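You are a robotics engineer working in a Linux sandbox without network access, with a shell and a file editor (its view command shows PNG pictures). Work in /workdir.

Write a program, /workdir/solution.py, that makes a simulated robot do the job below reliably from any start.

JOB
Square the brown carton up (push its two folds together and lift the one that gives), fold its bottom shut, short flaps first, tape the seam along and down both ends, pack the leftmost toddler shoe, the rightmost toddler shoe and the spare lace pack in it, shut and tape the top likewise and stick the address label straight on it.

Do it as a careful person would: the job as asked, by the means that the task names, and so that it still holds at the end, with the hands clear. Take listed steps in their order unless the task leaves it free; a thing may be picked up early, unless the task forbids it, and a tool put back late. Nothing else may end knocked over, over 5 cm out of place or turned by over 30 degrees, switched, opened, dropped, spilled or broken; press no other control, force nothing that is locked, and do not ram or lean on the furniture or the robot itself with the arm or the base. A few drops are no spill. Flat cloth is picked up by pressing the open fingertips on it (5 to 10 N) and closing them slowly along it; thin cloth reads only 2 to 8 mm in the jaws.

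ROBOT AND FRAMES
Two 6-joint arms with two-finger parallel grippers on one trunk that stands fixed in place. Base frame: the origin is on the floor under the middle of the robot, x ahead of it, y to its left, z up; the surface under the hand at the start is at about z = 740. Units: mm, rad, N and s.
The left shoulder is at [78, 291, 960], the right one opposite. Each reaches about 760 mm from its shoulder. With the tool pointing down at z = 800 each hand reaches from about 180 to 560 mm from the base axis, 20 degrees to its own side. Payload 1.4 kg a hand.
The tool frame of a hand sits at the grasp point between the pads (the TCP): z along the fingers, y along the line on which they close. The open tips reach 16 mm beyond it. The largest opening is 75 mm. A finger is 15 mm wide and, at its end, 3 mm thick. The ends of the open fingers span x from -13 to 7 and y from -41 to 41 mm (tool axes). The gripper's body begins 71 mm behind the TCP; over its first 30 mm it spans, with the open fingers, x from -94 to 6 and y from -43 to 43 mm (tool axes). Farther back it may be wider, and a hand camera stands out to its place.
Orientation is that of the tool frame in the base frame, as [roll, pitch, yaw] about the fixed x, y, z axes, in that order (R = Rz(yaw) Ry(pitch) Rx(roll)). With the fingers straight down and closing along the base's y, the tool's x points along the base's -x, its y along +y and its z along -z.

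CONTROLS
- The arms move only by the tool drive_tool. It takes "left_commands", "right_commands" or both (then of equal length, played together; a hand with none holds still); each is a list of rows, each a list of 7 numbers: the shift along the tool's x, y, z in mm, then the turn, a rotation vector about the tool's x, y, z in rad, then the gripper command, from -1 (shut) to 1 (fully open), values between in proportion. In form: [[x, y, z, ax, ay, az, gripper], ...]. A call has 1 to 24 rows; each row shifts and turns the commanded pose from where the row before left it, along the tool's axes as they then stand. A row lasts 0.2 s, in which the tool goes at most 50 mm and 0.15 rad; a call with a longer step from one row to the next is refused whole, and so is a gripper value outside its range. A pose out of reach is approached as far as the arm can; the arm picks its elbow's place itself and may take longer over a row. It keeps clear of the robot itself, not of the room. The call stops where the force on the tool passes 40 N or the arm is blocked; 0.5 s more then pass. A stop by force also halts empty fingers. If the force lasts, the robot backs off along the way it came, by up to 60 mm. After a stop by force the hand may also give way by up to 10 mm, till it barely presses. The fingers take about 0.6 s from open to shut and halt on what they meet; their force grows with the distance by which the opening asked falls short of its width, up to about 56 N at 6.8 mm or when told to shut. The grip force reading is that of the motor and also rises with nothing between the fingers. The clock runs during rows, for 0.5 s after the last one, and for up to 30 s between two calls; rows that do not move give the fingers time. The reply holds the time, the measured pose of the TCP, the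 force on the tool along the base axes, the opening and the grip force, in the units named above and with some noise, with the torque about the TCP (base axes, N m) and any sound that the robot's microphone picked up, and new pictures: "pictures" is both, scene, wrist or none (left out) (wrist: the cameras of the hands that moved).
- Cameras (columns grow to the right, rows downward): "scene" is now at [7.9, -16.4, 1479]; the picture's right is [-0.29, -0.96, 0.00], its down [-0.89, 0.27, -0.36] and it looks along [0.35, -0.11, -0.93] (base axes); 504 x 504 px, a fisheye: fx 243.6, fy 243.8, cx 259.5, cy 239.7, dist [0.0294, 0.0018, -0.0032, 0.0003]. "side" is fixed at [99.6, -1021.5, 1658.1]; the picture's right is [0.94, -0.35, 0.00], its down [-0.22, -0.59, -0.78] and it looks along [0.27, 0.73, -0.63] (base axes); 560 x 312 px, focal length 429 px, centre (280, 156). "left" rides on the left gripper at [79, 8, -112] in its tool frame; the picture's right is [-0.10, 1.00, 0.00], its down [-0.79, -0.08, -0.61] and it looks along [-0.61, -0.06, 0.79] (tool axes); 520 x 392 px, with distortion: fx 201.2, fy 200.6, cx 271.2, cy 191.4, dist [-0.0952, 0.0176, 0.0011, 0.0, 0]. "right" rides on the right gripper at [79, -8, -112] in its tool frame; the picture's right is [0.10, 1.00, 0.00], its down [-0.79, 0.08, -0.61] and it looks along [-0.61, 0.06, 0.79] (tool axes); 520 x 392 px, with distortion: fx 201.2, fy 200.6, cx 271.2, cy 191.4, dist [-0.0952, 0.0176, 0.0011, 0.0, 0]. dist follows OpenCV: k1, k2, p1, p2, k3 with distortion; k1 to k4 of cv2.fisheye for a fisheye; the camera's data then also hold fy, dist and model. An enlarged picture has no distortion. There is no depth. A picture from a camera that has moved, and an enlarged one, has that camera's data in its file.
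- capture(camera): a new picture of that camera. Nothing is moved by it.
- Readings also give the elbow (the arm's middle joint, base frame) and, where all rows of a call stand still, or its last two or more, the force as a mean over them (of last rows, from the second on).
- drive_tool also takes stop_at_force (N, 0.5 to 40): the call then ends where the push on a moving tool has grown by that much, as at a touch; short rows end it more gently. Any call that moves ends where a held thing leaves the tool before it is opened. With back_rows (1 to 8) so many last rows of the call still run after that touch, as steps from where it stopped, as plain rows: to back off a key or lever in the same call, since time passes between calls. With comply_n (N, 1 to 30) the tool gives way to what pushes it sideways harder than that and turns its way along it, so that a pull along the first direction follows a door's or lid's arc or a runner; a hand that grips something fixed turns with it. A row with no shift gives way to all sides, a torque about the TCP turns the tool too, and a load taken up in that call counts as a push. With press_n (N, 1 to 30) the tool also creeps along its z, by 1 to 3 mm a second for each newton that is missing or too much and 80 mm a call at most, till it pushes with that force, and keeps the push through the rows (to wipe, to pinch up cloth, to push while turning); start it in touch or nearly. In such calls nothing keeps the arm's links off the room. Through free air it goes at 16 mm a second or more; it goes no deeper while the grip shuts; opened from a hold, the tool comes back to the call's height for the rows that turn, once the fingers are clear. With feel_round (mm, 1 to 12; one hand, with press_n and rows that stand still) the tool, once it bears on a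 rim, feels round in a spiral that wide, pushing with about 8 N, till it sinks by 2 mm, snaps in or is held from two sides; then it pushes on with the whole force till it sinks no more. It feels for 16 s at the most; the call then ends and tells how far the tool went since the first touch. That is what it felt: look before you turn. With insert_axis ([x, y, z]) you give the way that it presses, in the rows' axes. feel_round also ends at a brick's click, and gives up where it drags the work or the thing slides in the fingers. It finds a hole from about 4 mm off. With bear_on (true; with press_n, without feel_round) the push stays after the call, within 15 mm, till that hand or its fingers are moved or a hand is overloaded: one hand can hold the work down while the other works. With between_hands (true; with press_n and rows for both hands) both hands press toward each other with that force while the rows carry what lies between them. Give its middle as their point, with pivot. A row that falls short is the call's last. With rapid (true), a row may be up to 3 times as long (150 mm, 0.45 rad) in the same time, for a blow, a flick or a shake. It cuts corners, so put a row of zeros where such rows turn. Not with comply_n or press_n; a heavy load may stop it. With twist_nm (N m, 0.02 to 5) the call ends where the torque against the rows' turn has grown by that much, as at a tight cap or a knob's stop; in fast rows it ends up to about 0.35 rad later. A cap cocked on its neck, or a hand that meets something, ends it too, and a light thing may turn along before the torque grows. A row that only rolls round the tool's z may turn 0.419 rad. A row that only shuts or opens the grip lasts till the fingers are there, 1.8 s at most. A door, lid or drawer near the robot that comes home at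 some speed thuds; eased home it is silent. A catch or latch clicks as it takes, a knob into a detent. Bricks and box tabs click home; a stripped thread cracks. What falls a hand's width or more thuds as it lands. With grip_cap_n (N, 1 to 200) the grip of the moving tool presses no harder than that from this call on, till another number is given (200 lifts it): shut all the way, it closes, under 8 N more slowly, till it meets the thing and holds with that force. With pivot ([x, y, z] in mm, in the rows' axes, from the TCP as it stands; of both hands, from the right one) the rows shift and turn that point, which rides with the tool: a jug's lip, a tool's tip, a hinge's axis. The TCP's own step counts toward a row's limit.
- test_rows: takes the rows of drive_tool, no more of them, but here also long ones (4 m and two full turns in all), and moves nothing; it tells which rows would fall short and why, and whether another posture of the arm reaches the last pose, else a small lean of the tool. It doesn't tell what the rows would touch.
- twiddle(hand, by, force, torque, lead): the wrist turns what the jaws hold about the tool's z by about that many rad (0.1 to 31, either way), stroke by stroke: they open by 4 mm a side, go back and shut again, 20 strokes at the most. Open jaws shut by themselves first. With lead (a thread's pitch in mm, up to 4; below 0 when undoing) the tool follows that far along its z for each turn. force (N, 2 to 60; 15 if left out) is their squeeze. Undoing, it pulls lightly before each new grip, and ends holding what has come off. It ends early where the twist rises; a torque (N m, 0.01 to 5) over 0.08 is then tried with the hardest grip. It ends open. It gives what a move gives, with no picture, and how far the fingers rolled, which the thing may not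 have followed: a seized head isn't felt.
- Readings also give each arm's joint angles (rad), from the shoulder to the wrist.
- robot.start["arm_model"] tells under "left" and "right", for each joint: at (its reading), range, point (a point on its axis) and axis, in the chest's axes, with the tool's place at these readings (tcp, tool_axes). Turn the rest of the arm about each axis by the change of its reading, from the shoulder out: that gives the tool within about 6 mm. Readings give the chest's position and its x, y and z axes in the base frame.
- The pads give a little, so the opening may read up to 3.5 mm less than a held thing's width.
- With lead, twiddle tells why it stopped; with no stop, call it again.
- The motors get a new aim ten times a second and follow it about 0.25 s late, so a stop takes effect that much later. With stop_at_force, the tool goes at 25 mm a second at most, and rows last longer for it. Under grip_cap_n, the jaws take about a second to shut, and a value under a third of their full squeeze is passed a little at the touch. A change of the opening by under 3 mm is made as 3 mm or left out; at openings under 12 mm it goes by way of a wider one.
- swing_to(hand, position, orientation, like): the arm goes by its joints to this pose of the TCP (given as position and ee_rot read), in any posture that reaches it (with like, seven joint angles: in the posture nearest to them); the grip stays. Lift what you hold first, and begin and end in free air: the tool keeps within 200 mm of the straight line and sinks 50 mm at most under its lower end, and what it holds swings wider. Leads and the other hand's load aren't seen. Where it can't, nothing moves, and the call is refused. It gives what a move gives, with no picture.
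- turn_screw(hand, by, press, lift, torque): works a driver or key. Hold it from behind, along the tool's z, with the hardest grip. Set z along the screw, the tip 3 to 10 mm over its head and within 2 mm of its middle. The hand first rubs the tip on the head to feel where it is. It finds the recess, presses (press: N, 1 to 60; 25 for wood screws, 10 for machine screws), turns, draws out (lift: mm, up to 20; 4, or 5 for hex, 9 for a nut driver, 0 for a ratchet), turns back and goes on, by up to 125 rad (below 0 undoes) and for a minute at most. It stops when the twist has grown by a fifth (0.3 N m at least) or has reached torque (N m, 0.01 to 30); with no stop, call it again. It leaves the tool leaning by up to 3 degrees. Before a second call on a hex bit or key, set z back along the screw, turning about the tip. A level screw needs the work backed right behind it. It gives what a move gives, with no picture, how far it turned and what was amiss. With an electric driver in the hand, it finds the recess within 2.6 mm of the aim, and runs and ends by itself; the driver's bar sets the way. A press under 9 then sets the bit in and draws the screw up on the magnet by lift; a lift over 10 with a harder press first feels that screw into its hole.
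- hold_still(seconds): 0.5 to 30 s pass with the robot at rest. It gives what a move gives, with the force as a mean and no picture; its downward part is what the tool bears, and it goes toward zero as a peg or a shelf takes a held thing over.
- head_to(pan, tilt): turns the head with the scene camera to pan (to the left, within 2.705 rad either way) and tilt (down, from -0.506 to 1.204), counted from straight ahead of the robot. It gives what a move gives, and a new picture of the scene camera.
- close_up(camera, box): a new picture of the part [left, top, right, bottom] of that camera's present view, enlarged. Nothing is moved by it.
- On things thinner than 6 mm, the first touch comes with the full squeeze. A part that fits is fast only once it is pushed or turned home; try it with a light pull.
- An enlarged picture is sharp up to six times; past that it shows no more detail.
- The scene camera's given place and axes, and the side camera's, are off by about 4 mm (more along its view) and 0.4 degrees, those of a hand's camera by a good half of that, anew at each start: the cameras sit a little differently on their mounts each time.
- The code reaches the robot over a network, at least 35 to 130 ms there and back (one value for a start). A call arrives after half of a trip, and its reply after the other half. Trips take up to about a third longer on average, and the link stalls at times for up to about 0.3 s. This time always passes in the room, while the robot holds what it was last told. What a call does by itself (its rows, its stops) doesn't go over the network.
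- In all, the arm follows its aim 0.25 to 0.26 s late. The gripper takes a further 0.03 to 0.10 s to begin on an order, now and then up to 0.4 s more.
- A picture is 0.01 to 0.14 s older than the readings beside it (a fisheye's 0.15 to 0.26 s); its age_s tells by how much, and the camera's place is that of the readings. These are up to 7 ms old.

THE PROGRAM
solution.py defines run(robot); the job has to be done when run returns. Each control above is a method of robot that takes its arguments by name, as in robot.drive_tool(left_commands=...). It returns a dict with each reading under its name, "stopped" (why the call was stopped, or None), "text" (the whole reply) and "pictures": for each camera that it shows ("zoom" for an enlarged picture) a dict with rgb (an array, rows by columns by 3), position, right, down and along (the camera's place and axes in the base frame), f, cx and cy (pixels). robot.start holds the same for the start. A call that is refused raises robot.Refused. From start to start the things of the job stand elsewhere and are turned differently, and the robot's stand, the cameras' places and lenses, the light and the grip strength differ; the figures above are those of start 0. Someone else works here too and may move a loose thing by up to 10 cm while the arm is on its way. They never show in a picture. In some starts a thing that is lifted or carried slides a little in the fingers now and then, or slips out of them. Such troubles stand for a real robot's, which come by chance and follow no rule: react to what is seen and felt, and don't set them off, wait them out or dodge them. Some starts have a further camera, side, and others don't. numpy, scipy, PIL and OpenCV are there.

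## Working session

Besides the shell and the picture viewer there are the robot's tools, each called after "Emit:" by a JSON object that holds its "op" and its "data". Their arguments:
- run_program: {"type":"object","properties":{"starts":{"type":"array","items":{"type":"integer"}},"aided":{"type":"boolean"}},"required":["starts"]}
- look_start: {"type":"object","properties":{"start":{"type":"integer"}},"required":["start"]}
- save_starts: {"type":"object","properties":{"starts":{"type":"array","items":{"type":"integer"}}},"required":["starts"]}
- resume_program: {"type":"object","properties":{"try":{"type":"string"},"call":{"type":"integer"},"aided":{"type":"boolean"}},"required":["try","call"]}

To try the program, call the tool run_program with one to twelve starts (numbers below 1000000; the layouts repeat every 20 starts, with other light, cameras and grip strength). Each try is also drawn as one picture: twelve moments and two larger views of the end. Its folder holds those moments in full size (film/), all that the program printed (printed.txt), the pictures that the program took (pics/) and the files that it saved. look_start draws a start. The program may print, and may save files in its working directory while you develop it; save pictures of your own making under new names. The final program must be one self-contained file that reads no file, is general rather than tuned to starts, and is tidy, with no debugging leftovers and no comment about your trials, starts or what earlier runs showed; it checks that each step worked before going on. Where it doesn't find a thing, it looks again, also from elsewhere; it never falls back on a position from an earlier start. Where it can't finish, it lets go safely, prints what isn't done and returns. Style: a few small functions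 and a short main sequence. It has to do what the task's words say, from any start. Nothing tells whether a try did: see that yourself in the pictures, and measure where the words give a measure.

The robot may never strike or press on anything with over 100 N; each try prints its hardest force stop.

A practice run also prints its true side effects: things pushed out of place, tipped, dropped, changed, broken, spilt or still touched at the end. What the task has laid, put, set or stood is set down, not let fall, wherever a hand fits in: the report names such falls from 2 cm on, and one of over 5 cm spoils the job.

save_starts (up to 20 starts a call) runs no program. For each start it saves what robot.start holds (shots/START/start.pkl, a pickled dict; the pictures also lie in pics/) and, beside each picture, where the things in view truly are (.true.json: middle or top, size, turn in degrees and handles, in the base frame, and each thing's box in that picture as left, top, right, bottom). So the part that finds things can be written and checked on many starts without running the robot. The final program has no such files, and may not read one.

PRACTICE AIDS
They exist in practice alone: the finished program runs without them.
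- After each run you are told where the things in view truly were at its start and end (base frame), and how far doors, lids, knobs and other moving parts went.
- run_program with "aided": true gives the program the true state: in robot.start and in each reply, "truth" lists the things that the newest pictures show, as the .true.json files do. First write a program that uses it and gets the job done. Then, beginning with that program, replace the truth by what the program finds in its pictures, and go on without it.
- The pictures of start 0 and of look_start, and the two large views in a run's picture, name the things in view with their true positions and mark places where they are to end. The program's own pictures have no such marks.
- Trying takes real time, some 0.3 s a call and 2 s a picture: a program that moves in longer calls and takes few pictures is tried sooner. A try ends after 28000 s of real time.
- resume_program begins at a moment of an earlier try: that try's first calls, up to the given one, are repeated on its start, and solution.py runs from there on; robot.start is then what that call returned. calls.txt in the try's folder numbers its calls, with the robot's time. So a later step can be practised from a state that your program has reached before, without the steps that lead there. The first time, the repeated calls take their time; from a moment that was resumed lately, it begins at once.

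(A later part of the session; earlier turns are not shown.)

```bash
cd /workdir && cat sol/b_see.py
```

```text
# ---------------------------------------------------------------- shapes
# A shape is a list of convex parts, each given by its points.

ON_SIDE, ON_FLAPS, ON_END, ON_BOTTOM = TABLE + vec(88, 136, 124, 54.5)      # heights of the middle of the carton
TOP = 54.5


def block(x0, x1, y0, y1, z0, z1):
    return grid([x0, x1], [y0, y1], [z0, z1])


def drum(x, y, radius, *heights):
    return np.array([vec(x, y, z) + radius * heading(deg) for z in heights for deg in range(0, 360, 20)])


def on_flap(side, deg, out, along=0, off=0):
    """A point on an upper flap that is folded in by deg, and the flap's outward normal."""
    short = abs(side[0])
    hinge = side * (120 if short else 85) + Z * (46.6 if short else 51)
    normal = side * cos(deg) + Z * sin(deg)
    return hinge + (Z * cos(deg) - side * sin(deg)) * out + vec(-side[1], side[0], 0) * along + normal * off, normal


def carton_shape(height, shear, flaps):
    """The walls, and the left, right, back and front flaps. The x axis runs along the seam, toward the right hand."""
    parts = []
    for side, deg in zip((-X, X, Y, -Y), flaps):
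        along = vec(122 * side[1], 87 * side[0], 0)
        hinge, tip = on_flap(side, 0, 0, 0, 3.5)[0], on_flap(side, deg, 86, 0, 3)[0]
        foot = hinge * [1, 1, 0] - Z * (TOP if height in (ON_END, ON_BOTTOM) else hinge[2] + 86)
        parts += [hinge + grid([-1, 0, 1], [0, 0.5, 1]) @ [along, end - hinge] for end in (foot, tip)]
    parts = np.array(parts) @ np.array([X, heading(90 - shear), Z])
    return parts @ spin(X, -90 * (height == ON_SIDE)) @ spin(Y, 90 * (height == ON_END))


# ---------------------------------------------------------------- pictures

MOUNTING = vec(4, 4, 8, 0.007, 0.007, 0.007)       # about how far off a camera sits, in mm and rad


def above(values, limit, blur):
    """1 well above a limit, -1 well below it."""
    return np.clip((values - limit) / blur, -1, 1)


class Picture:
    """Colours are logarithms, counted from the table's, so that shadows and colour casts drop out."""

    def __init__(self, data):
        self.told = vec(*data["position"]), Rotation.from_matrix(np.c_[data["right"], data["down"], data["along"]])
        self.focus, self.centre = vec(data["f"], data.get("fy", data["f"])), vec(data["cx"], data["cy"]) - 0.5
        self.fisheye, self.dist = data.get("model") == "fisheye", data.get("dist", np.zeros(4))
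        self.logs = 100 * np.log(cv2.GaussianBlur(data["rgb"].astype("float32"), (0, 0), 1) + 1.5)
        self.hidden = np.zeros(self.logs.shape[:2], bool)
        self.remount(np.zeros(6))

    def remount(self, error):
        eye, turn = self.told
        self.eye, self.axes = eye + turn.apply(error[:3]), (turn * Rotation.from_rotvec(error[3:])).as_matrix()

    def ride(self, hand, q, flaws, error):
        """Move a hand's camera from where the joint readings q put it to where it is on an arm with flaws."""
        (read, axes), (tcp, turn) = forward(hand, q)[:2], forward(hand, q, flaws)[:2]
        self.remount(error)
        self.eye, self.axes = tcp + turn @ axes.T @ (self.eye - read), turn @ axes.T @ self.axes

    def hits(self, sights, heights):
        """Where rays, given in the camera's axes, come down to these heights."""
        rays = sights @ self.axes.T
        return self.eye + rays * (heights - self.eye[2]) / rays[:, 2:]

    def table_colour(self, area):
        logs = self.sample(self.logs, area).reshape(-1, 3)
        logs = logs[logs[:, 1] > np.percentile(logs[logs[:, 1] > 0, 1], 80) - 70]
        warm = logs[:, 0] - logs[:, 2]
        level = np.percentile(warm, 25)
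        for _ in range(5):
            level = warm[abs(warm - level) < 4].mean()
        return logs[abs(warm - level) < 4].mean(0)

    def balance(self, table):
        red, green, blue = cv2.split(self.logs - table)
        self.warm, self.red, self.yellow, self.light = red - blue, red - green, green - blue, green

    def pixels(self, points):
        seen = (points - self.eye) @ self.axes
        off = np.linalg.norm(seen[..., :2], axis=-1, keepdims=True) + 1e-9
        r = np.arctan2(off, seen[..., 2:])
        r = r if self.fisheye else np.tan(r.clip(0, 1.3))
        return seen[..., :2] / off * r * (1 + self.dist[0] * r**2 + self.dist[1] * r**4) * self.focus + self.centre

    def sample(self, layer, points):
        return cv2.remap(layer.astype("float32"), self.pixels(points).astype("float32"), None, cv2.INTER_LINEAR)

    def cover(self, shape):
        mask = np.zeros(self.hidden.shape, "uint8")
        for part in shape:
            cv2.fillConvexPoly(mask, cv2.convexHull((self.pixels(part) * 16).astype("int32")), 1, shift=4)
        return mask

    def judge(self, looks):
        """How much each pixel speaks for a thing; what the robot may hide doesn't speak against it."""
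        evidence = looks(self)
        return np.where(self.hidden, evidence.clip(0), evidence).astype("float32")

    def fit(self, looks, shape, start, steps, trust=0, besides=()):
        """Vary a shape's numbers till it covers what looks like the thing; tell them, and how well it does.
        A step away from the start has to gain more than `trust` pixels. What lies in `besides` doesn't count."""
        evidence, free = self.judge(looks) * (1 - cv2.dilate(self.cover(besides), np.ones((7, 7)))), np.zeros(len(start))

        def loss(free):
            return trust * free @ free - np.vdot(evidence, self.cover(shape(*start + free * steps)))
        for size in (1, -0.5, 0.2):
            simplex = np.r_[[free], free + size * np.eye(len(free))]
            free = minimize(loss, free, method="Nelder-Mead", options={"initial_simplex": simplex, "xatol": 0.03, "fatol": 50}).x
        mask = self.cover(shape(*start + free * steps))
        inside, rim = evidence[mask > 0], evidence[cv2.dilate(mask, np.ones((21, 21))) > mask]
        return start + free * steps, inside.clip(0).sum() / (abs(inside).sum() + rim.clip(0).sum() + 0.1 * mask.sum() + 1)


def like_carton(p):
    return np.minimum.reduce([above(p.warm, 32, 8), above(p.red, 13, 4), -above(p.warm, 92, 10).clip(0) + 1])


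def like_shoe(p):
    """The lace pack may hide a part of it."""
    busy = cv2.blur(np.minimum(abs(cv2.Laplacian(p.light, -1, ksize=3)), 20), (15, 15))
    shoe = np.minimum.reduce([above(p.warm, 6, 3), -above(cv2.blur(p.warm, (15, 15)), 36, 6), above(busy, 5, 1)])
    return np.maximum(shoe, cv2.dilate(like_pack(p), np.ones((9, 9))).clip(None, 0))


def like_pack(p):
    return np.minimum(-above(p.red, -22, 6), above(p.yellow, -15, 5))


def like_label(p):
    return np.minimum(above(p.light - cv2.erode(p.light, np.ones((61, 61))), 110, 20), -above(abs(p.warm - 8), 16, 4))


def like_bright(p):
    blank = cv2.morphologyEx(p.light, cv2.MORPH_CLOSE, np.ones((7, 7)))
    return above(blank - cv2.GaussianBlur(blank, (0, 0), 8), 0, 20)


def like_paper(p):
    return np.minimum(-above(p.warm, 32, 8), above(cv2.morphologyEx(p.light, cv2.MORPH_CLOSE, np.ones((9, 9))), -10, 15))


def like_red(p):
    return above(p.red - p.yellow, 35, 15)


def like_tape(p):
    return np.minimum(above(p.yellow, 47, 8), above(p.red, 30, 6))


# A thing's frame is on the table under its middle, with x along it.
Kind = namedtuple("Kind", "name looks shape period")
FOLD = 205                                   # from the flat carton's middle to either fold
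FLAT = Kind("flat carton", like_carton, [block(-FOLD, FOLD, -136, 136, 2, 11)], 180)
SHOE = Kind("shoe", like_shoe, [np.r_[drum(-50, 0, 21, 3, 20), drum(22, 0, 27, 3, 20), drum(52, 0, 19, 8, 25),
                                      drum(-55, 0, 13, 56), drum(-5, 0, 12, 60)]], 180)
PACK = Kind("lace pack", like_pack, [block(-37.5, 37.5, -22.5, 22.5, 0, 28)], 180)
SHEET = block(-57, 57, -38, 38, 0, 0)
LABEL = Kind("label", like_label, [SHEET + 75 * Z], 180)
STUCK = Kind("stuck label", like_paper, [SHEET + 2 * TOP * Z], 180)
GUN = Kind("tape gun", like_red, [drum(35, 10, 37, 56), block(-153, -25, -28.5, -6.5, 14, 44)], 360)
FEEDER = block(-33, 87, -59, 59, 0, 75)
WHOLE_GUN = [drum(35, 10, 53, -25, 25), GUN.shape[1] - 29 * Z, block(80, 153, -60, -42, -25, 25)]

CELL = 4
MAP = grid(range(-160, 900, CELL), range(-800, 560, CELL), [TABLE]).reshape(265, 340, 3)


def cells(points):
    return ((points - MAP[0, 0])[..., 1::-1] / CELL).round().astype("int32")


def search(picture, kind, allowed):
    """The place on the table where a thing stands out best from what is round it."""
    height = np.concatenate(kind.shape)[:, 2].mean()
    plan, found = picture.sample(picture.judge(kind.looks), MAP + Z * height), []
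    half = int(abs(np.concatenate(kind.shape)[:, :2]).max() * 1.2) // CELL + 6
    for deg in range(0, kind.period, 10):
        mask = np.zeros((2 * half + 1,) * 2, "float32")
        for part in kind.shape:
            cv2.fillConvexPoly(mask, cv2.convexHull(cells(part @ spin(Z, -deg) + MAP[half, half])), 1)
        rim = cv2.dilate(mask, np.ones((9, 9))) - cv2.dilate(mask, np.ones((3, 3)))
        score = cv2.filter2D(plan, -1, mask / mask.sum() - 0.6 * rim / rim.sum()) - 9 * ~allowed
        found.append((score.max(), *MAP.reshape(-1, 3)[score.argmax(), :2], deg))
    return max(found)


def around(point, within):
    return np.linalg.norm((MAP - point)[..., :2], axis=2) < within


def placed(kind, *things):
    return [thing.at(part) for thing in things for part in kind.shape]


def locate(picture, kind, allowed, count):
    """The frames of up to so many things of a kind."""
    rough, found = {}, []
    for _ in range(count):
        score, x, y, deg = search(picture, kind, allowed)
        usual = -100 if kind is FLAT else bearing(vec(x, y, 0) - SHOULDER["left"])
        thing = Frame(x, y, TABLE, usual + wrap(deg - usual, kind.period))
        rough[thing], allowed = score, allowed & (np.linalg.norm(thing.local(MAP)[..., :2] / [110, 45], axis=2) > 1)
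    for thing, score in list(rough.items()):
        del rough[thing]
        fits = [picture.fit(kind.looks, lambda x, y, deg: placed(kind, Frame(x, y, TABLE, deg)), vec(*thing.origin[:2], thing.deg + turn),
                            vec(10, 10, 6), besides=placed(kind, *rough, *found)) for turn in ((-20, 0, 20) if kind is SHOE else [0])]
        (x, y, deg), match = max(fits, key=lambda fit: fit[1])
        thing = Frame(x, y, TABLE, deg)
        shown = min(np.average(picture.judge(kind.looks) > 0, weights=picture.cover([p]) + 1e-9) for p in placed(kind, thing))
        seen(kind.name, picture, thing, score, match * (shown > 0.33))
        if score * match > 0.38 and shown > 0.33:
            found.append(thing)
    return found


def fit_carton(picture, guess, flaps, turns=(0,)):
    """A frame for the carton, with its shear, its flaps' angles and how well it matches."""
    height = guess.origin[2]

    def shape(x, y, deg, shear=0, *angles):
        return Frame(x, y, height, deg).at(carton_shape(height, shear, angles or flaps))
    rough = [picture.fit(like_carton, shape, vec(*guess.origin[:2], guess.deg + turn), vec(30, 30, 12)) for turn in turns]
    start = vec(*max(rough, key=lambda fit: fit[1])[0], 0, *flaps)
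    fit, match = picture.fit(like_carton, shape, start, vec(6, 6, 3, 5, 12, 12, 12, 12), trust=25)
    box = Frame(*fit[:2], height, wrap(fit[2] + 60, 180) - 60)
    box.shear, box.flaps, box.match = fit[3], fit[4:], match
    seen("carton", picture, box, 1, match)
    return box


def mounting_error(picture):
    """How the head's camera truly sits, from the edges of the plate that the arms stand on."""
    front, side, top = PLATE_CORNER
    points = np.r_[grid([-75, front], range(-410, 411, 20), [top]), grid(range(-65, 156, 6), [-side, side], [top])]
    points = points[picture.sample(picture.hidden, points[None])[0] == 0]
    outward, offsets = np.where(abs(points[:, 1:2]) == side, Y, X), np.arange(-22, 22, 0.5)
    profiles = picture.sample(np.exp(picture.logs / 100), points[:, None] + outward[:, None] * offsets[:, None])
    contrast = np.linalg.norm(cv2.GaussianBlur(np.gradient(profiles, axis=1), (21, 1), 4), axis=2)
    sights = (points + outward * offsets[contrast.argmax(1), None] - picture.eye) @ picture.axes

    def misfit(error):
        picture.remount(error * MOUNTING)
        return np.r_[((picture.hits(sights, top) - points) * outward).sum(1), 1.5 * error]
    return least_squares(misfit, np.zeros(6), loss="soft_l1").x * MOUNTING


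def table_corner(picture, things, about):
    """The frame of the table's near left corner, with x along the wall. Wall and floor are a little redder than it."""
    plain = cv2.erode(np.uint8((abs(picture.red - 4) < 9) & (picture.light > -100)), np.ones((7, 7)))
    redness, step = np.where(plain, picture.red + 20, np.nan), np.repeat([[-1.0, 0, 1]], [5, 3, 5], axis=1)
    level = np.nanmedian(picture.sample(redness, MAP)[np.any([around(thing, 110) for thing in things], axis=0)])
    offsets, found = grid(range(-400, 400, 4), range(-400, 400, 4), [0]).reshape(200, 200, 3), []
    for deg in about + np.arange(-36, 37):
        middle = Frame(500, 150, TABLE, deg)
        plan = middle.at(offsets)
        red = picture.sample(redness, plan)
        red = np.where((red > 14) & (plan[..., 0] > 200), (red - level).clip(-1, 3), np.nan)
        wall, front = (np.nan_to_num(correlate(red, kernel)) for kernel in (step, -step.T))
        top = np.nan_to_num(1 - red) * (np.linalg.norm(offsets, axis=2) < 400)
        score = (wall - 3 + 0.4 * top.cumsum(1))[::-1].cumsum(0)[::-1] + front.cumsum(1)
        for thing in middle.local(things):
            score[(offsets[..., 0] > thing[0] - 25) | (offsets[..., 1] < thing[1] + 25)] = -np.inf
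        found.append((score.max(), *plan.reshape(-1, 3)[score.argmax()], deg))
    return Frame(*max(found)[1:])


def flat_edges(picture, flat, within):
    """Points of the flat carton's rim, their outward ways, and the rays in which a picture shows them."""
    rim = np.r_[grid([-FOLD, FOLD], range(-120, 121, 15), [10]), grid(range(-190, 191, 20), [-136, 136], [11])]
    points, outward = flat.at(rim), np.trunc(rim / [FOLD, 136, 99]) @ flat.turn.T
    points[((picture.eye - points) * outward).sum(1) > 0, 2] = TABLE + 3
    offsets, step = np.arange(-within, within), np.repeat([[1, -1]], 9, axis=1) / 18
    profiles = picture.sample(picture.judge(like_carton) * ~picture.hidden, points[:, None] + outward[:, None] * offsets[:, None])
    contrast = cv2.filter2D(profiles, -1, step)
    sights = (points + outward * (offsets[contrast.argmax(1), None] - 0.5) - picture.eye) @ picture.axes
    return [values[contrast.max(1) > 0.75] for values in (points, outward, sights)]


def arm_flaws(hand, flat, views):
    """An arm's flaws and its camera's mounting error, from (picture, readings) of the flat carton,
    and the part of its rim that fits them."""
    likely, free = vec(1, 1, 0.7, 3, 3, 3, 10, 10, 10, 2.5, 2.5, *MOUNTING * 0.55), np.zeros(17)

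    def misfit(free):
        gaps = []
        for (picture, q), (points, outward, sights) in zip(views, edges):
            picture.ride(hand, q, *np.split(free * likely, [11]))
            gaps += [*((picture.hits(sights, points[:, 2:]) - points) * outward).sum(1)]
        return np.r_[np.arcsinh(np.array(gaps) / 1.5), 2 * free]
    for within in (75, 35, 20):
        edges = [flat_edges(picture, flat, within) for picture, _ in views]
        free = least_squares(misfit, free, ftol=1e-4).x
    return *np.split(free * likely, [11]), np.mean(abs(misfit(free)) < 1.7)


class Eyes:
    def __init__(self, arms):
        self.arms = arms
        self.turn_head(0)
        self.table = self.head.table_colour(MAP[105:205, 90:240])
        self.errors = {"scene": mounting_error(self.head), "left": np.zeros(6), "right": np.zeros(6)}
        self.turn_head(-0.25)
        self.tables = {hand: [] for hand in SIDE}
        self.corner = self.leaflet = self.clear = self.box = self.flaps = None
        self.places = {}        # where the things of each kind were last seen
        self.failures = 0       # of the present step

    def turn_head(self, pan):
        self.head = Picture(self.arms.call("head_to", pan=pan, tilt=1.15)["pictures"]["scene"])
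        self.head.hidden = self.head.cover(self.robot_shape()[1:]) > 0

    def robot_shape(self):
        parts, girth = [block(-75, 170, -435, 435, 810, 860)], drum(0, 0, 50, -35, 35)
        for arm in (self.arms.left, self.arms.right):
            joints = forward(arm.hand, arm.angles, arm.flaws)[2]
            chain = [joints[0] - 70 * Z, *joints[1:5], arm.place(-25 * Z), arm.place(HAND_CORNERS[0]), joints[4]]
            parts += [np.r_[one + girth, other + girth] for one, other in zip(chain, chain[1:])]
        return parts

    def look(self, point, half):
        u, v = self.head.pixels(point).clip(half, len(self.head.logs) - half).astype(int).tolist()
        reply = self.arms.call("close_up", camera="scene", box=[u - half, v - half, u + half, v + half])
        picture = Picture(reply["pictures"]["zoom"])
        picture.remount(self.errors["scene"])
        picture.balance(self.table)
        picture.hidden = picture.cover(self.robot_shape()) > 0
        return picture

    def find(self, kind, near, within, count=1, picture=None):
        """Things of a kind, but for those that are packed. With no picture given, the head looks."""
        allowed = around(near, within)
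        if self.box and kind.name in GRASPS:
            allowed &= (abs(self.box.local(MAP)[..., :2]) > [135, 100]).any(2)
        return locate(picture or self.look(near, int(min(45 + within / 5, 125))), kind, allowed, count)

    def peek(self, hand, near):
        picture = Picture(self.arms.call("capture", camera=hand)["pictures"][hand])
        picture.ride(hand, self.arms[hand].angles, self.arms[hand].flaws, self.errors[hand])
        self.tables[hand].append(picture.table_colour(near * [1, 1, 0] + patch(-150, 300, -300, 300, TABLE)[None]))
        picture.balance(np.median(self.tables[hand], axis=0))
        picture.hidden = picture.light < -90
        return picture

    def carton_from(self, hand):
        """The carton's frame as a hand that is close to it sees it."""
        box, picture = self.box, self.peek(hand, self.box.origin)
        shape = carton_shape(box.origin[2], box.shear, box.flaps)
        by, match = picture.fit(like_carton, lambda *by: box.moved(*by).at(shape), NIL, vec(6, 6, 6), trust=25)
        seen("near", picture, by, 1, match)
        if match < 0.66 or np.linalg.norm(by) > 35:
            raise Trouble("the carton isn't where it was")
        return box.moved(*by)

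    def thing_from(self, hand, kind):
        """The frame of the leftmost thing of a kind as a hand that is close to it sees it, or None.
        A shoe is seen end on, so the head's view tells better how it is turned."""
        def looks(p):
            return cv2.morphologyEx(np.float32(kind.looks(p) * ~p.hidden), cv2.MORPH_CLOSE, np.ones((13, 13)))
        thing, *others = self.places[kind.name]
        picture, place = self.peek(hand, thing.origin), vec(*thing.origin, thing.deg)
        for _ in range(2):
            place[2] = TABLE
            place, match = picture.fit(looks, lambda *at: placed(kind, Frame(*at)), place, vec(10, 10, 3.5, 4 * (kind is not SHOE)),
                                       trust=12, besides=placed(kind, *others))
        place[2] = TABLE + np.clip((place[2] - TABLE) / 2, 0, 8 * (hand == "left"))
        seen(kind.name, picture, Frame(*place), 1, match)
        return Frame(*place) if match > 0.5 else None

    def label_from(self, hand, label):
        """The frame of the label on its feeder as a hand that is close to it sees it."""
        picture, place = self.peek(hand, label.origin), vec(*label.origin, label.deg)
        picture.hidden[:] = False
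        for _ in range(3):
            place, match = picture.fit(like_bright, lambda *at: [Frame(*at).at(SHEET)], place, vec(8, 8, 8, 2), trust=10)
        print("   label from", label.local(place[:3]).round(), round(place[3] - label.deg, 1), round(match, 2))
        if match < 0.55 or label.apart(Frame(*place)) > 45:
            raise Trouble("the label isn't where it was")
        return Frame(*place)

    def survey(self):
        """Find where the table ends and where the leaflet stands."""
        things = np.array([thing.origin for kind in (SHOE, PACK, LABEL) for thing in self.places[kind.name]])
        self.corner = table_corner(self.look(vec(480, 100, TABLE), 115), things, self.places[FLAT.name][0].deg + 90)
        print("   corner", *self.corner.origin.round(), round(self.corner.deg))
        WALLS[:] = [self.corner]
        picture = self.look(vec(580, -330, TABLE), 120)
        paper = (abs(picture.warm - 13) < 9) & (picture.light > 0) & ~picture.hidden
        self.leaflet = cv2.blur(picture.sample(paper, MAP), (9, 9)) > 0.42
        self.chart()

    def chart(self):
        """Map how far each place of the table is from the leaflet and the things."""
        taken = self.leaflet.astype("uint8")
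        for kind, shape in ((SHOE, SHOE.shape), (PACK, PACK.shape), (LABEL, [FEEDER]), (GUN, WHOLE_GUN)):
            for part in (thing.at(part) for thing in self.places[kind.name] for part in shape):
                cv2.fillConvexPoly(taken, cv2.convexHull(cells(part)), 1)
        self.clear = CELL * (cv2.distanceTransform(1 - taken, cv2.DIST_L2, 5) - cv2.distanceTransform(taken, cv2.DIST_L2, 5))

    def room(self, points):
        columns, rows = cells(points).T
        return self.clear[rows, columns].min()

    def support(self, points):
        """How far points are from the table's front edge."""
        return self.corner.local(points)[..., 0].min()

    def carton(self, flaps=None, least_match=0.66):
        """The squared carton's frame."""
        self.flaps = flaps or self.flaps
        for half, turns in ((95, [0]), (130, [-35, 0, 35])):
            box = fit_carton(self.look(self.box.origin + 30 * Z, half), self.box, self.flaps, turns)
            if box.match > least_match:
                self.box = box
                return box
        raise Trouble("the carton isn't as it should be")

    def roller(self):
        """Where the roller of the gun in the right hand is."""
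        arm = self.arms.right

        def place(points, along, across, deg):
            return arm.tcp + (in_hand(points + vec(along, 0, across)) @ spin(Y, deg)) @ arm.turn.T
        picture = self.look(arm.place(in_hand(NIL)), 80)
        picture.hidden &= picture.warm < 12
        slip, match = picture.fit(lambda p: np.maximum(like_red(p), like_tape(p)), lambda *e: [place(p, *e) for p in WHOLE_GUN],
                                  NIL, vec(6, 6, 3), trust=40)
        seen("roller", picture, place(ROLLER, *slip), 1, match)
        if match < 0.45:
            raise Trouble("the tape gun isn't in the hand as it should be")
        return place(ROLLER, *slip)

    def tape_on(self, points):
        """The part of these points of the carton that has tape on it."""
        picture = self.look(self.box.at(points).mean(0), 65)
        tape = picture.sample(like_tape(picture), self.box.at(points)[None]) > 0
        print("   tape", "".join(".#"[int(t)] for t in tape[0, ::2]) if 0 < tape.mean() < 1 else tape.mean())
        return tape.mean()


def seen(*what):
    pass
```

```bash
cd /workdir && cat sol/e_tape.py sol/g_label.py
```

```text
# ---------------------------------------------------------------- taping
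# The gun's frame is at its middle as it lies on its side, with x from the handle to the roller.

ROLLER, HANDLE, GUN_WEIGHT = vec(141, -50, 0), vec(-50, -17.5, -4), (vec(25, 0, 0), 4.6)
GUN_GRASP, ROLLER_FORCE = tool(slant(X, 5), X), vec(30, 4, 30)
LANE = np.r_[grid(range(-116, 117, 3), [-6, 6], [TOP + 1]), grid([-124], [-6, 6], range(14, 42, 3))]


def in_hand(point):
    return (point - HANDLE) @ GUN_GRASP


def at_gun(gun, up, jaw=None):
    """The right hand at the gun's handle; close to the robot's plate it comes in aslant."""
    gap = np.linalg.norm((abs(gun.at(HANDLE)) - PLATE_CORNER).clip(0))
    away = spin(X, np.interp(gap, [55, 95], [14, 0]))
    return {"right": gun.goal(HANDLE + 29 * Z + away @ Z * up, away @ GUN_GRASP, jaw, NIL, NIL)}


def whereabouts(arms, eyes, kind):
    """The frame of the leftmost thing of a kind. After a failure it is looked for anew."""
    if eyes.failures:
        with suppress(Trouble):
            look_for(arms, eyes, kind, len(eyes.places[kind.name]))
    return eyes.places[kind.name][0]


def come_over(arms, eyes, hand, kind, above):
    """Bring a hand over the place where a thing was last seen, and make sure of it with the hand's camera."""
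    places = eyes.places[kind.name]
    arms.travel(above(places[0], 150))
    arms.settle(above(places[0], 0), within=4)
    thing = eyes.thing_from(hand, kind)
    if not thing or thing.apart(places[0]) > (28 if kind is SHOE else 45) + 10 * eyes.failures:
        arms.move(above(places[0], 150))
        raise Trouble(f"the {kind.name} isn't where it was")
    places[0] = thing
    return thing


def reach_down(arms, hand, over):
    """Lower the open hand round a low thing till its tips meet the table, and lift them just clear of it."""
    arms.settle(over(6), speed=10)
    for up in range(0, -40, -6):
        arms.move(over(up), speed=6, trim=3)
        if arms[hand].miss()[2] < -4:
            break
    print("   table at", round(up - arms[hand].miss()[2]))
    arms.settle(over(min(4, up - arms[hand].miss()[2] + 6)), speed=6)


def take_gun(arms, eyes):
    whereabouts(arms, eyes, GUN)
    gun = come_over(arms, eyes, "right", GUN, lambda gun, up: at_gun(gun, 70 + 0.7 * up, 56))
    reach_down(arms, "right", lambda up: at_gun(gun, up))
    if not 16 < arms.grip("right", 0) < 28:
        raise Trouble("the right hand missed the tape gun")
    arms.right.load, arms.right.source = (in_hand(GUN_WEIGHT[0]), GUN_WEIGHT[1]), arms.right.source or arms.right.goal
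    arms.move(at_gun(gun, 10), at_gun(gun, 230), speed=14)


def put_back(arms, hand):
    """Set what a hand carries down where it was taken."""
    arm = arms[hand]

    def over(up):
        closing = arm.source.turn[:, 1]
        return {hand: arm.source._replace(point=arm.source.point + up * unit(Z - closing * closing[2]))}
    arms.travel(over(230), 25)
    arms.settle(over(30), speed=15)
    arms.move(over(2), speed=6, trim=2)
    arm.load = NIL, 0
    arms.move(over(0), speed=5, wait=1)
    arms.grip(hand, min(75, arm.opening + 33))
    arms.move(over(50), over(170), speed=20)
    arm.source = None


class Roller:
    """Guides the gun's roller in the carton's frame: by place along a face, by force into it."""

    def __init__(self, arms, box):
        self.arms, self.box, self.at = arms, box, in_hand(ROLLER)
        self.x, self.z, self.force, self.heard = 0, 0, NIL, ""

    def goal(self, x, z, pitch, push=NIL, y=0, yaw=0):
        nose = vec(cos(pitch), 0, -sin(pitch))
        turn = spin(Z, yaw) @ np.c_[nose, np.cross(-Y, nose), -Y] @ GUN_GRASP
        return {"right": self.box.goal(vec(x, y, z), turn, 0, push, self.at)}

    def hover(self, x):
        self.arms.travel(self.goal(x, TABLE + 250 - self.box.origin[2], 90), 25)

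    def go(self, x, z, pitch, push_x=None, push_z=None, speed=6, yaw=0):
        """Where no push is given, the force that the last step lacked is added."""
        push = vec(self.force[0] if push_x is None else push_x, self.force[1], self.force[2] if push_z is None else push_z)
        self.arms.move(self.goal(x, z, pitch, push, 0, yaw), speed=speed)
        self.heard += self.arms.heard
        self.force = np.clip(push + self.arms.right.strain() @ self.box.turn, -ROLLER_FORCE, ROLLER_FORCE)
        self.x, y, self.z = self.box.local(self.arms.right.place(self.at))
        log("  %d %d %d > %d %d %d F" % (x, z, pitch, self.x, y, self.z), *self.force.round(1), self.arms.heard.split("\n")[0], truly(self))

    def listen(self, end):
        if "rip" not in self.heard:
            raise Trouble(f"no tape ran off at the carton's {end} end")

    def correct(self, x, z):
        """Take the roller to be at (x, z), as felt from the carton's faces."""
        self.at = self.at + self.box.turn @ vec(x - self.x, 0, z - self.z) @ self.arms.right.turn
        self.x, self.z = x, z

    def align(self, eyes):
        """See how far to the side the roller truly is."""
        arm, across = self.arms.right, self.box.turn[:, 1]
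        off = (eyes.roller() - arm.place(self.at)) @ across
        self.at = self.at + off * across @ arm.turn


def side_hold(box, up, press=0, pull=0):
    """The left fingertip on the back flap, out of the gun's way."""
    return {"left": box.goal(vec(-75, 64, TOP + 3 + up), aslant(36, -46, -170), 0, -press * Z - pull * X)}


def tape_first_end(roller):
    """Press the tape on the right end wall, roll up it and over the edge."""
    roller.go(163, 0, 92, 0, 0, speed=15)
    roller.go(146, 0, 92, -1.5)
    for push in (-3, -5.5):
        roller.go(roller.x, 0, 92, push)
    wall = roller.x
    for z in (8, 20, 32):
        roller.go(wall, z, 92, -6)
    roller.listen("right")
    for z in range(38, 100, 5):
        roller.go(wall, z, 92, -2.2)
        if roller.x < wall - 12:
            break
    else:
        raise Trouble("the roller doesn't come over the carton's edge")
    over = roller.z + 4
    for inside in (21, 30):
        roller.go(wall - inside, over, 92, 0, 0)
        roller.go(wall - inside, over - 4, 92, None, -1.5)
        roller.go(wall - inside, roller.z - 3, 92, None, -7)
        if roller.x < wall - 12:
            break
        roller.go(wall + 4, over + 6, 92, 0, 0)
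    roller.go(wall - 40, roller.z, 92, None, -7)
    roller.correct(roller.x + 135 - wall, 65)


def roll_to(roller, x, press=8):
    """The roller doesn't slide sideways, so it is steered the way that it is pushed."""
    pitch = np.interp(x, [-110, -20, 60, 100], [22, 60, 88, 92])
    roller.go(x, roller.z, pitch, None, -press, yaw=-1.3 * roller.force[1])


def tape_far_end(roller, eyes):
    """Roll on till the roller drops over the edge, then down the left end wall, and tip the blade into the tape."""
    top = roller.z
    for x in range(-104, -180, -7):
        roll_to(roller, x, 5.5)
        if roller.z < top - 10:
            break
    roller.go(roller.x - 10, top - 28, 18, 0, 0)
    roller.go(roller.x - 3, top - 36, 18)
    roller.go(roller.x, top - 36, 18, 2)
    roller.heard = ""
    for down, pitch in ((36, 18), (46, 20), (55, 23), (62, 27)):
        roller.go(roller.x, top - down, pitch, 5.5)
        if roller.force[2] < -9:
            raise Trouble("the gun catches on the carton's edge")
    for pitch in range(35, 66, 6):
        roller.go(roller.x, top - down, pitch, 5)
        if "snap" in roller.arms.heard:
            break
    roller.listen("left")
    roller.go(roller.x - 25, top - down, 38, 0, 0, speed=10)
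    roller.arms.move(roller.goal(roller.x - 10, top + 25, 38, y=-35), speed=15)


def tape_seam(arms, eyes, box):
    roller = Roller(arms, box)
    roller.hover(125)
    roller.go(165, 95, 92, 0, 0, speed=15)
    roller.go(165, 20, 92, 0, 0, speed=15)
    roller.align(eyes)
    tape_first_end(roller)
    for x in (80, 60):
        roll_to(roller, x)
    arms.move(straddle(box, 35), speed=10)
    arms.move(side_hold(box, 35))
    arms.settle(side_hold(box, 10))
    arms.move(side_hold(box, 0), side_hold(box, 0, 9), side_hold(box, 0, 17, 1.5), speed=6, trim=3)
    for x in range(45, -91, -15):
        roll_to(roller, x)
    tape_far_end(roller, eyes)
    roller.hover(100)
    arms.move(side_hold(box, 0), side_hold(box, 60), speed=15)


def tape(arms, eyes):
    if eyes.carton().apart(station(eyes, eyes.box.origin[2])) > 25 and eyes.flaps == AJAR:
        let_go_of_end(arms, steer(arms, eyes, Y, 47, STATIONS), Y, 47)
    take_gun(arms, eyes)
    hold_shut(arms, eyes)
    tape_seam(arms, eyes, eyes.box)
    put_back(arms, "right")
    rest_hands(arms)
    eyes.carton(SHUT)
    if eyes.tape_on(LANE) < 0.95:
        raise Trouble("the tape doesn't cover the seam")

# ---------------------------------------------------------------- the label
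# The label's frame is at its middle, with x from its free end toward the feeder.

# The fingers point skew degrees off the label's x; they dip by themselves, and pitch about the label's y.
Hold = namedtuple("Hold", "hand skew camera dip pitch")
HOLDS = [Hold("left", skew, camera, 0, pitch) for pitch in (15, 25, 34) for skew in (0, -15, 15, -30, 30) for camera in (90, -90)]
HOLDS += [Hold("right", skew, -90, dip, 10) for dip in (10, 24, 36) for skew in (50, 60, 40)]
PINCH = -38       # between the label's end and the feeder's lip
PAPER, LIP = 0.15, 1.2      # the least that the jaws read on these


def at_label(label, hold, x, up, jaw=None, back=0):
    turn = spin(Y, hold.pitch) @ tool(slant(heading(hold.skew), 90 - hold.dip), heading(hold.skew + hold.camera))
    return {hold.hand: label.goal(vec(x, -hold.skew / 6, up) - back * heading(hold.skew), turn, jaw, NIL, vec(-3, 0, 16))}


def label_hold(box, label):
    """The first way to take the label that is within reach and clear of the carton."""
    def fault(hold, back):
        goal = at_label(label, hold, PINCH, 0, back=back)[hold.hand]
        if lean(hold.hand, goal) > 30:
            return 180
        balls, radii = arm_balls(*forward(hold.hand, posture(hold.hand, goal)))
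        gap = (outside(abs(box.local(balls)) - [124, 89, TOP]) - radii).min()
        return lean(hold.hand, goal) + max(0, 22 - gap) / 2
    return min(HOLDS, key=lambda hold: max(3, fault(hold, 0), fault(hold, 42)))


def take_label(arms, eyes, box):
    """Pinch the label's free end and draw it off the feeder. Tell how to hold it for laying it."""
    label = (eyes.find(LABEL, eyes.places[LABEL.name][0].origin, 140) or [look_for(arms, eyes, LABEL)])[0].moved(0, 0, 75)
    hold = label_hold(box, label)
    print("  ", hold)
    x, low = PINCH - 9 * sin(hold.skew)**2, -8 * sin(hold.dip + hold.pitch)
    arms.travel(at_label(label, hold, x, 130, 0, 48))
    arms.settle(at_label(label, hold, x, 65, back=52))
    label = eyes.label_from(hold.hand, label)
    arms.settle(at_label(label, hold, x, 0, 52, 43))
    for _ in range(5):
        arms.settle(at_label(label, hold, x, low), speed=8)
        spy(hold.hand)
        opening = arms.grip(hold.hand, 0)
        print("   opening", x, opening)
        if PAPER < opening < LIP:
            arms.move(*[at_label(label, hold, x - out, up) for out, up in ((10, 6), (30, 25), (65, 65), (85, 140))], speed=8)
            return hold._replace(skew=hold.skew + hold.dip / 8, dip=0, pitch=38 + abs(hold.skew) / 6)
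        arms.grip(hold.hand, 40)
        x += 7 if opening < LIP else -5
    raise Trouble("the fingers don't get hold of the label")


def presser(top, hand, x, up, press=0):
    """A fingertip on top of the carton."""
    turn = aslant(-12, 18, -120) if hand == "right" else aslant(40, -42, 135)
    return {hand: top.goal(vec(x, 14 * (hand == "left"), 3 + up), turn, 0, -press * Z)}


def lay_label(arms, top, hold):
    """Let the hanging end touch down, lay the rest after it, and hold it down while the finger comes off."""
    other = "right" if hold.hand == "left" else "left"
    arms.travel(at_label(top, hold, -9, 140, 0), 20)
    arms.settle(at_label(top, hold, -9, 112), speed=10)
    spy(hold.hand)
    spy("label")
    if arms[hold.hand].opening < PAPER:
        raise Trouble("the label isn't in the hand")
    arms.move(*[at_label(top, hold, x, up) for x, up in ((-10, 76), (-20, 54), (-30, 32), (-36, 15))], speed=6)
    spy("label")
    arms.travel(presser(top, other, 45, 110))
    arms.settle(presser(top, other, 36, 30))
    arms.move(presser(top, other, 36, 0), presser(top, other, 36, 0, 8), speed=6)
    arms.move(at_label(top, hold, -38, 20, 14), speed=4, wait=2)
    arms.move(at_label(top, hold, -45, 20, back=10), at_label(top, hold, -52, 28, back=42), speed=5)
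    spy("label")
    arms.move(at_label(top.moved(0, 30 * SIDE[hold.hand], 0), hold, -52, 60, back=50))
    arms.move(presser(top, other, 36, 0), presser(top, other, 36, 25), speed=8)
    rest_hands(arms)
    spy("label")


def stick_label(arms, eyes):
    hold = take_label(arms, eyes, eyes.carton(SHUT))
    for _ in range(2):
        lay_label(arms, eyes.box.moved(0, -41, TOP), hold)
        with suppress(Trouble):
            return stuck_label(eyes)
    raise Trouble("the label doesn't stay on the carton")


def stuck_label(eyes):
    for label in eyes.find(STUCK, eyes.carton(least_match=0.5).origin, 90):
        return label
    raise Trouble("the label isn't on the carton")


def press_label(arms, eyes):
    """Dab the label down all over; a stroke would drag the carton along."""
    label = stuck_label(eyes).moved(0, 0, 2 * TOP)
    arms.travel(presser(label, "right", 40, 60))
    for x, y in grid([40, 0, -40], [-22, 0, 22]):
        arms.move(*[presser(label.moved(0, y, 0), "right", x, up, press)
                    for up, press in ((18, 0), (0, 0), (0, 5), (0, 0), (18, 0))], speed=10)
    rest_hands(arms)
    spy("label")
    if abs(wrap(stuck_label(eyes).deg - eyes.box.deg, 180)) > 10:
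        raise Trouble("the label is askew")
```

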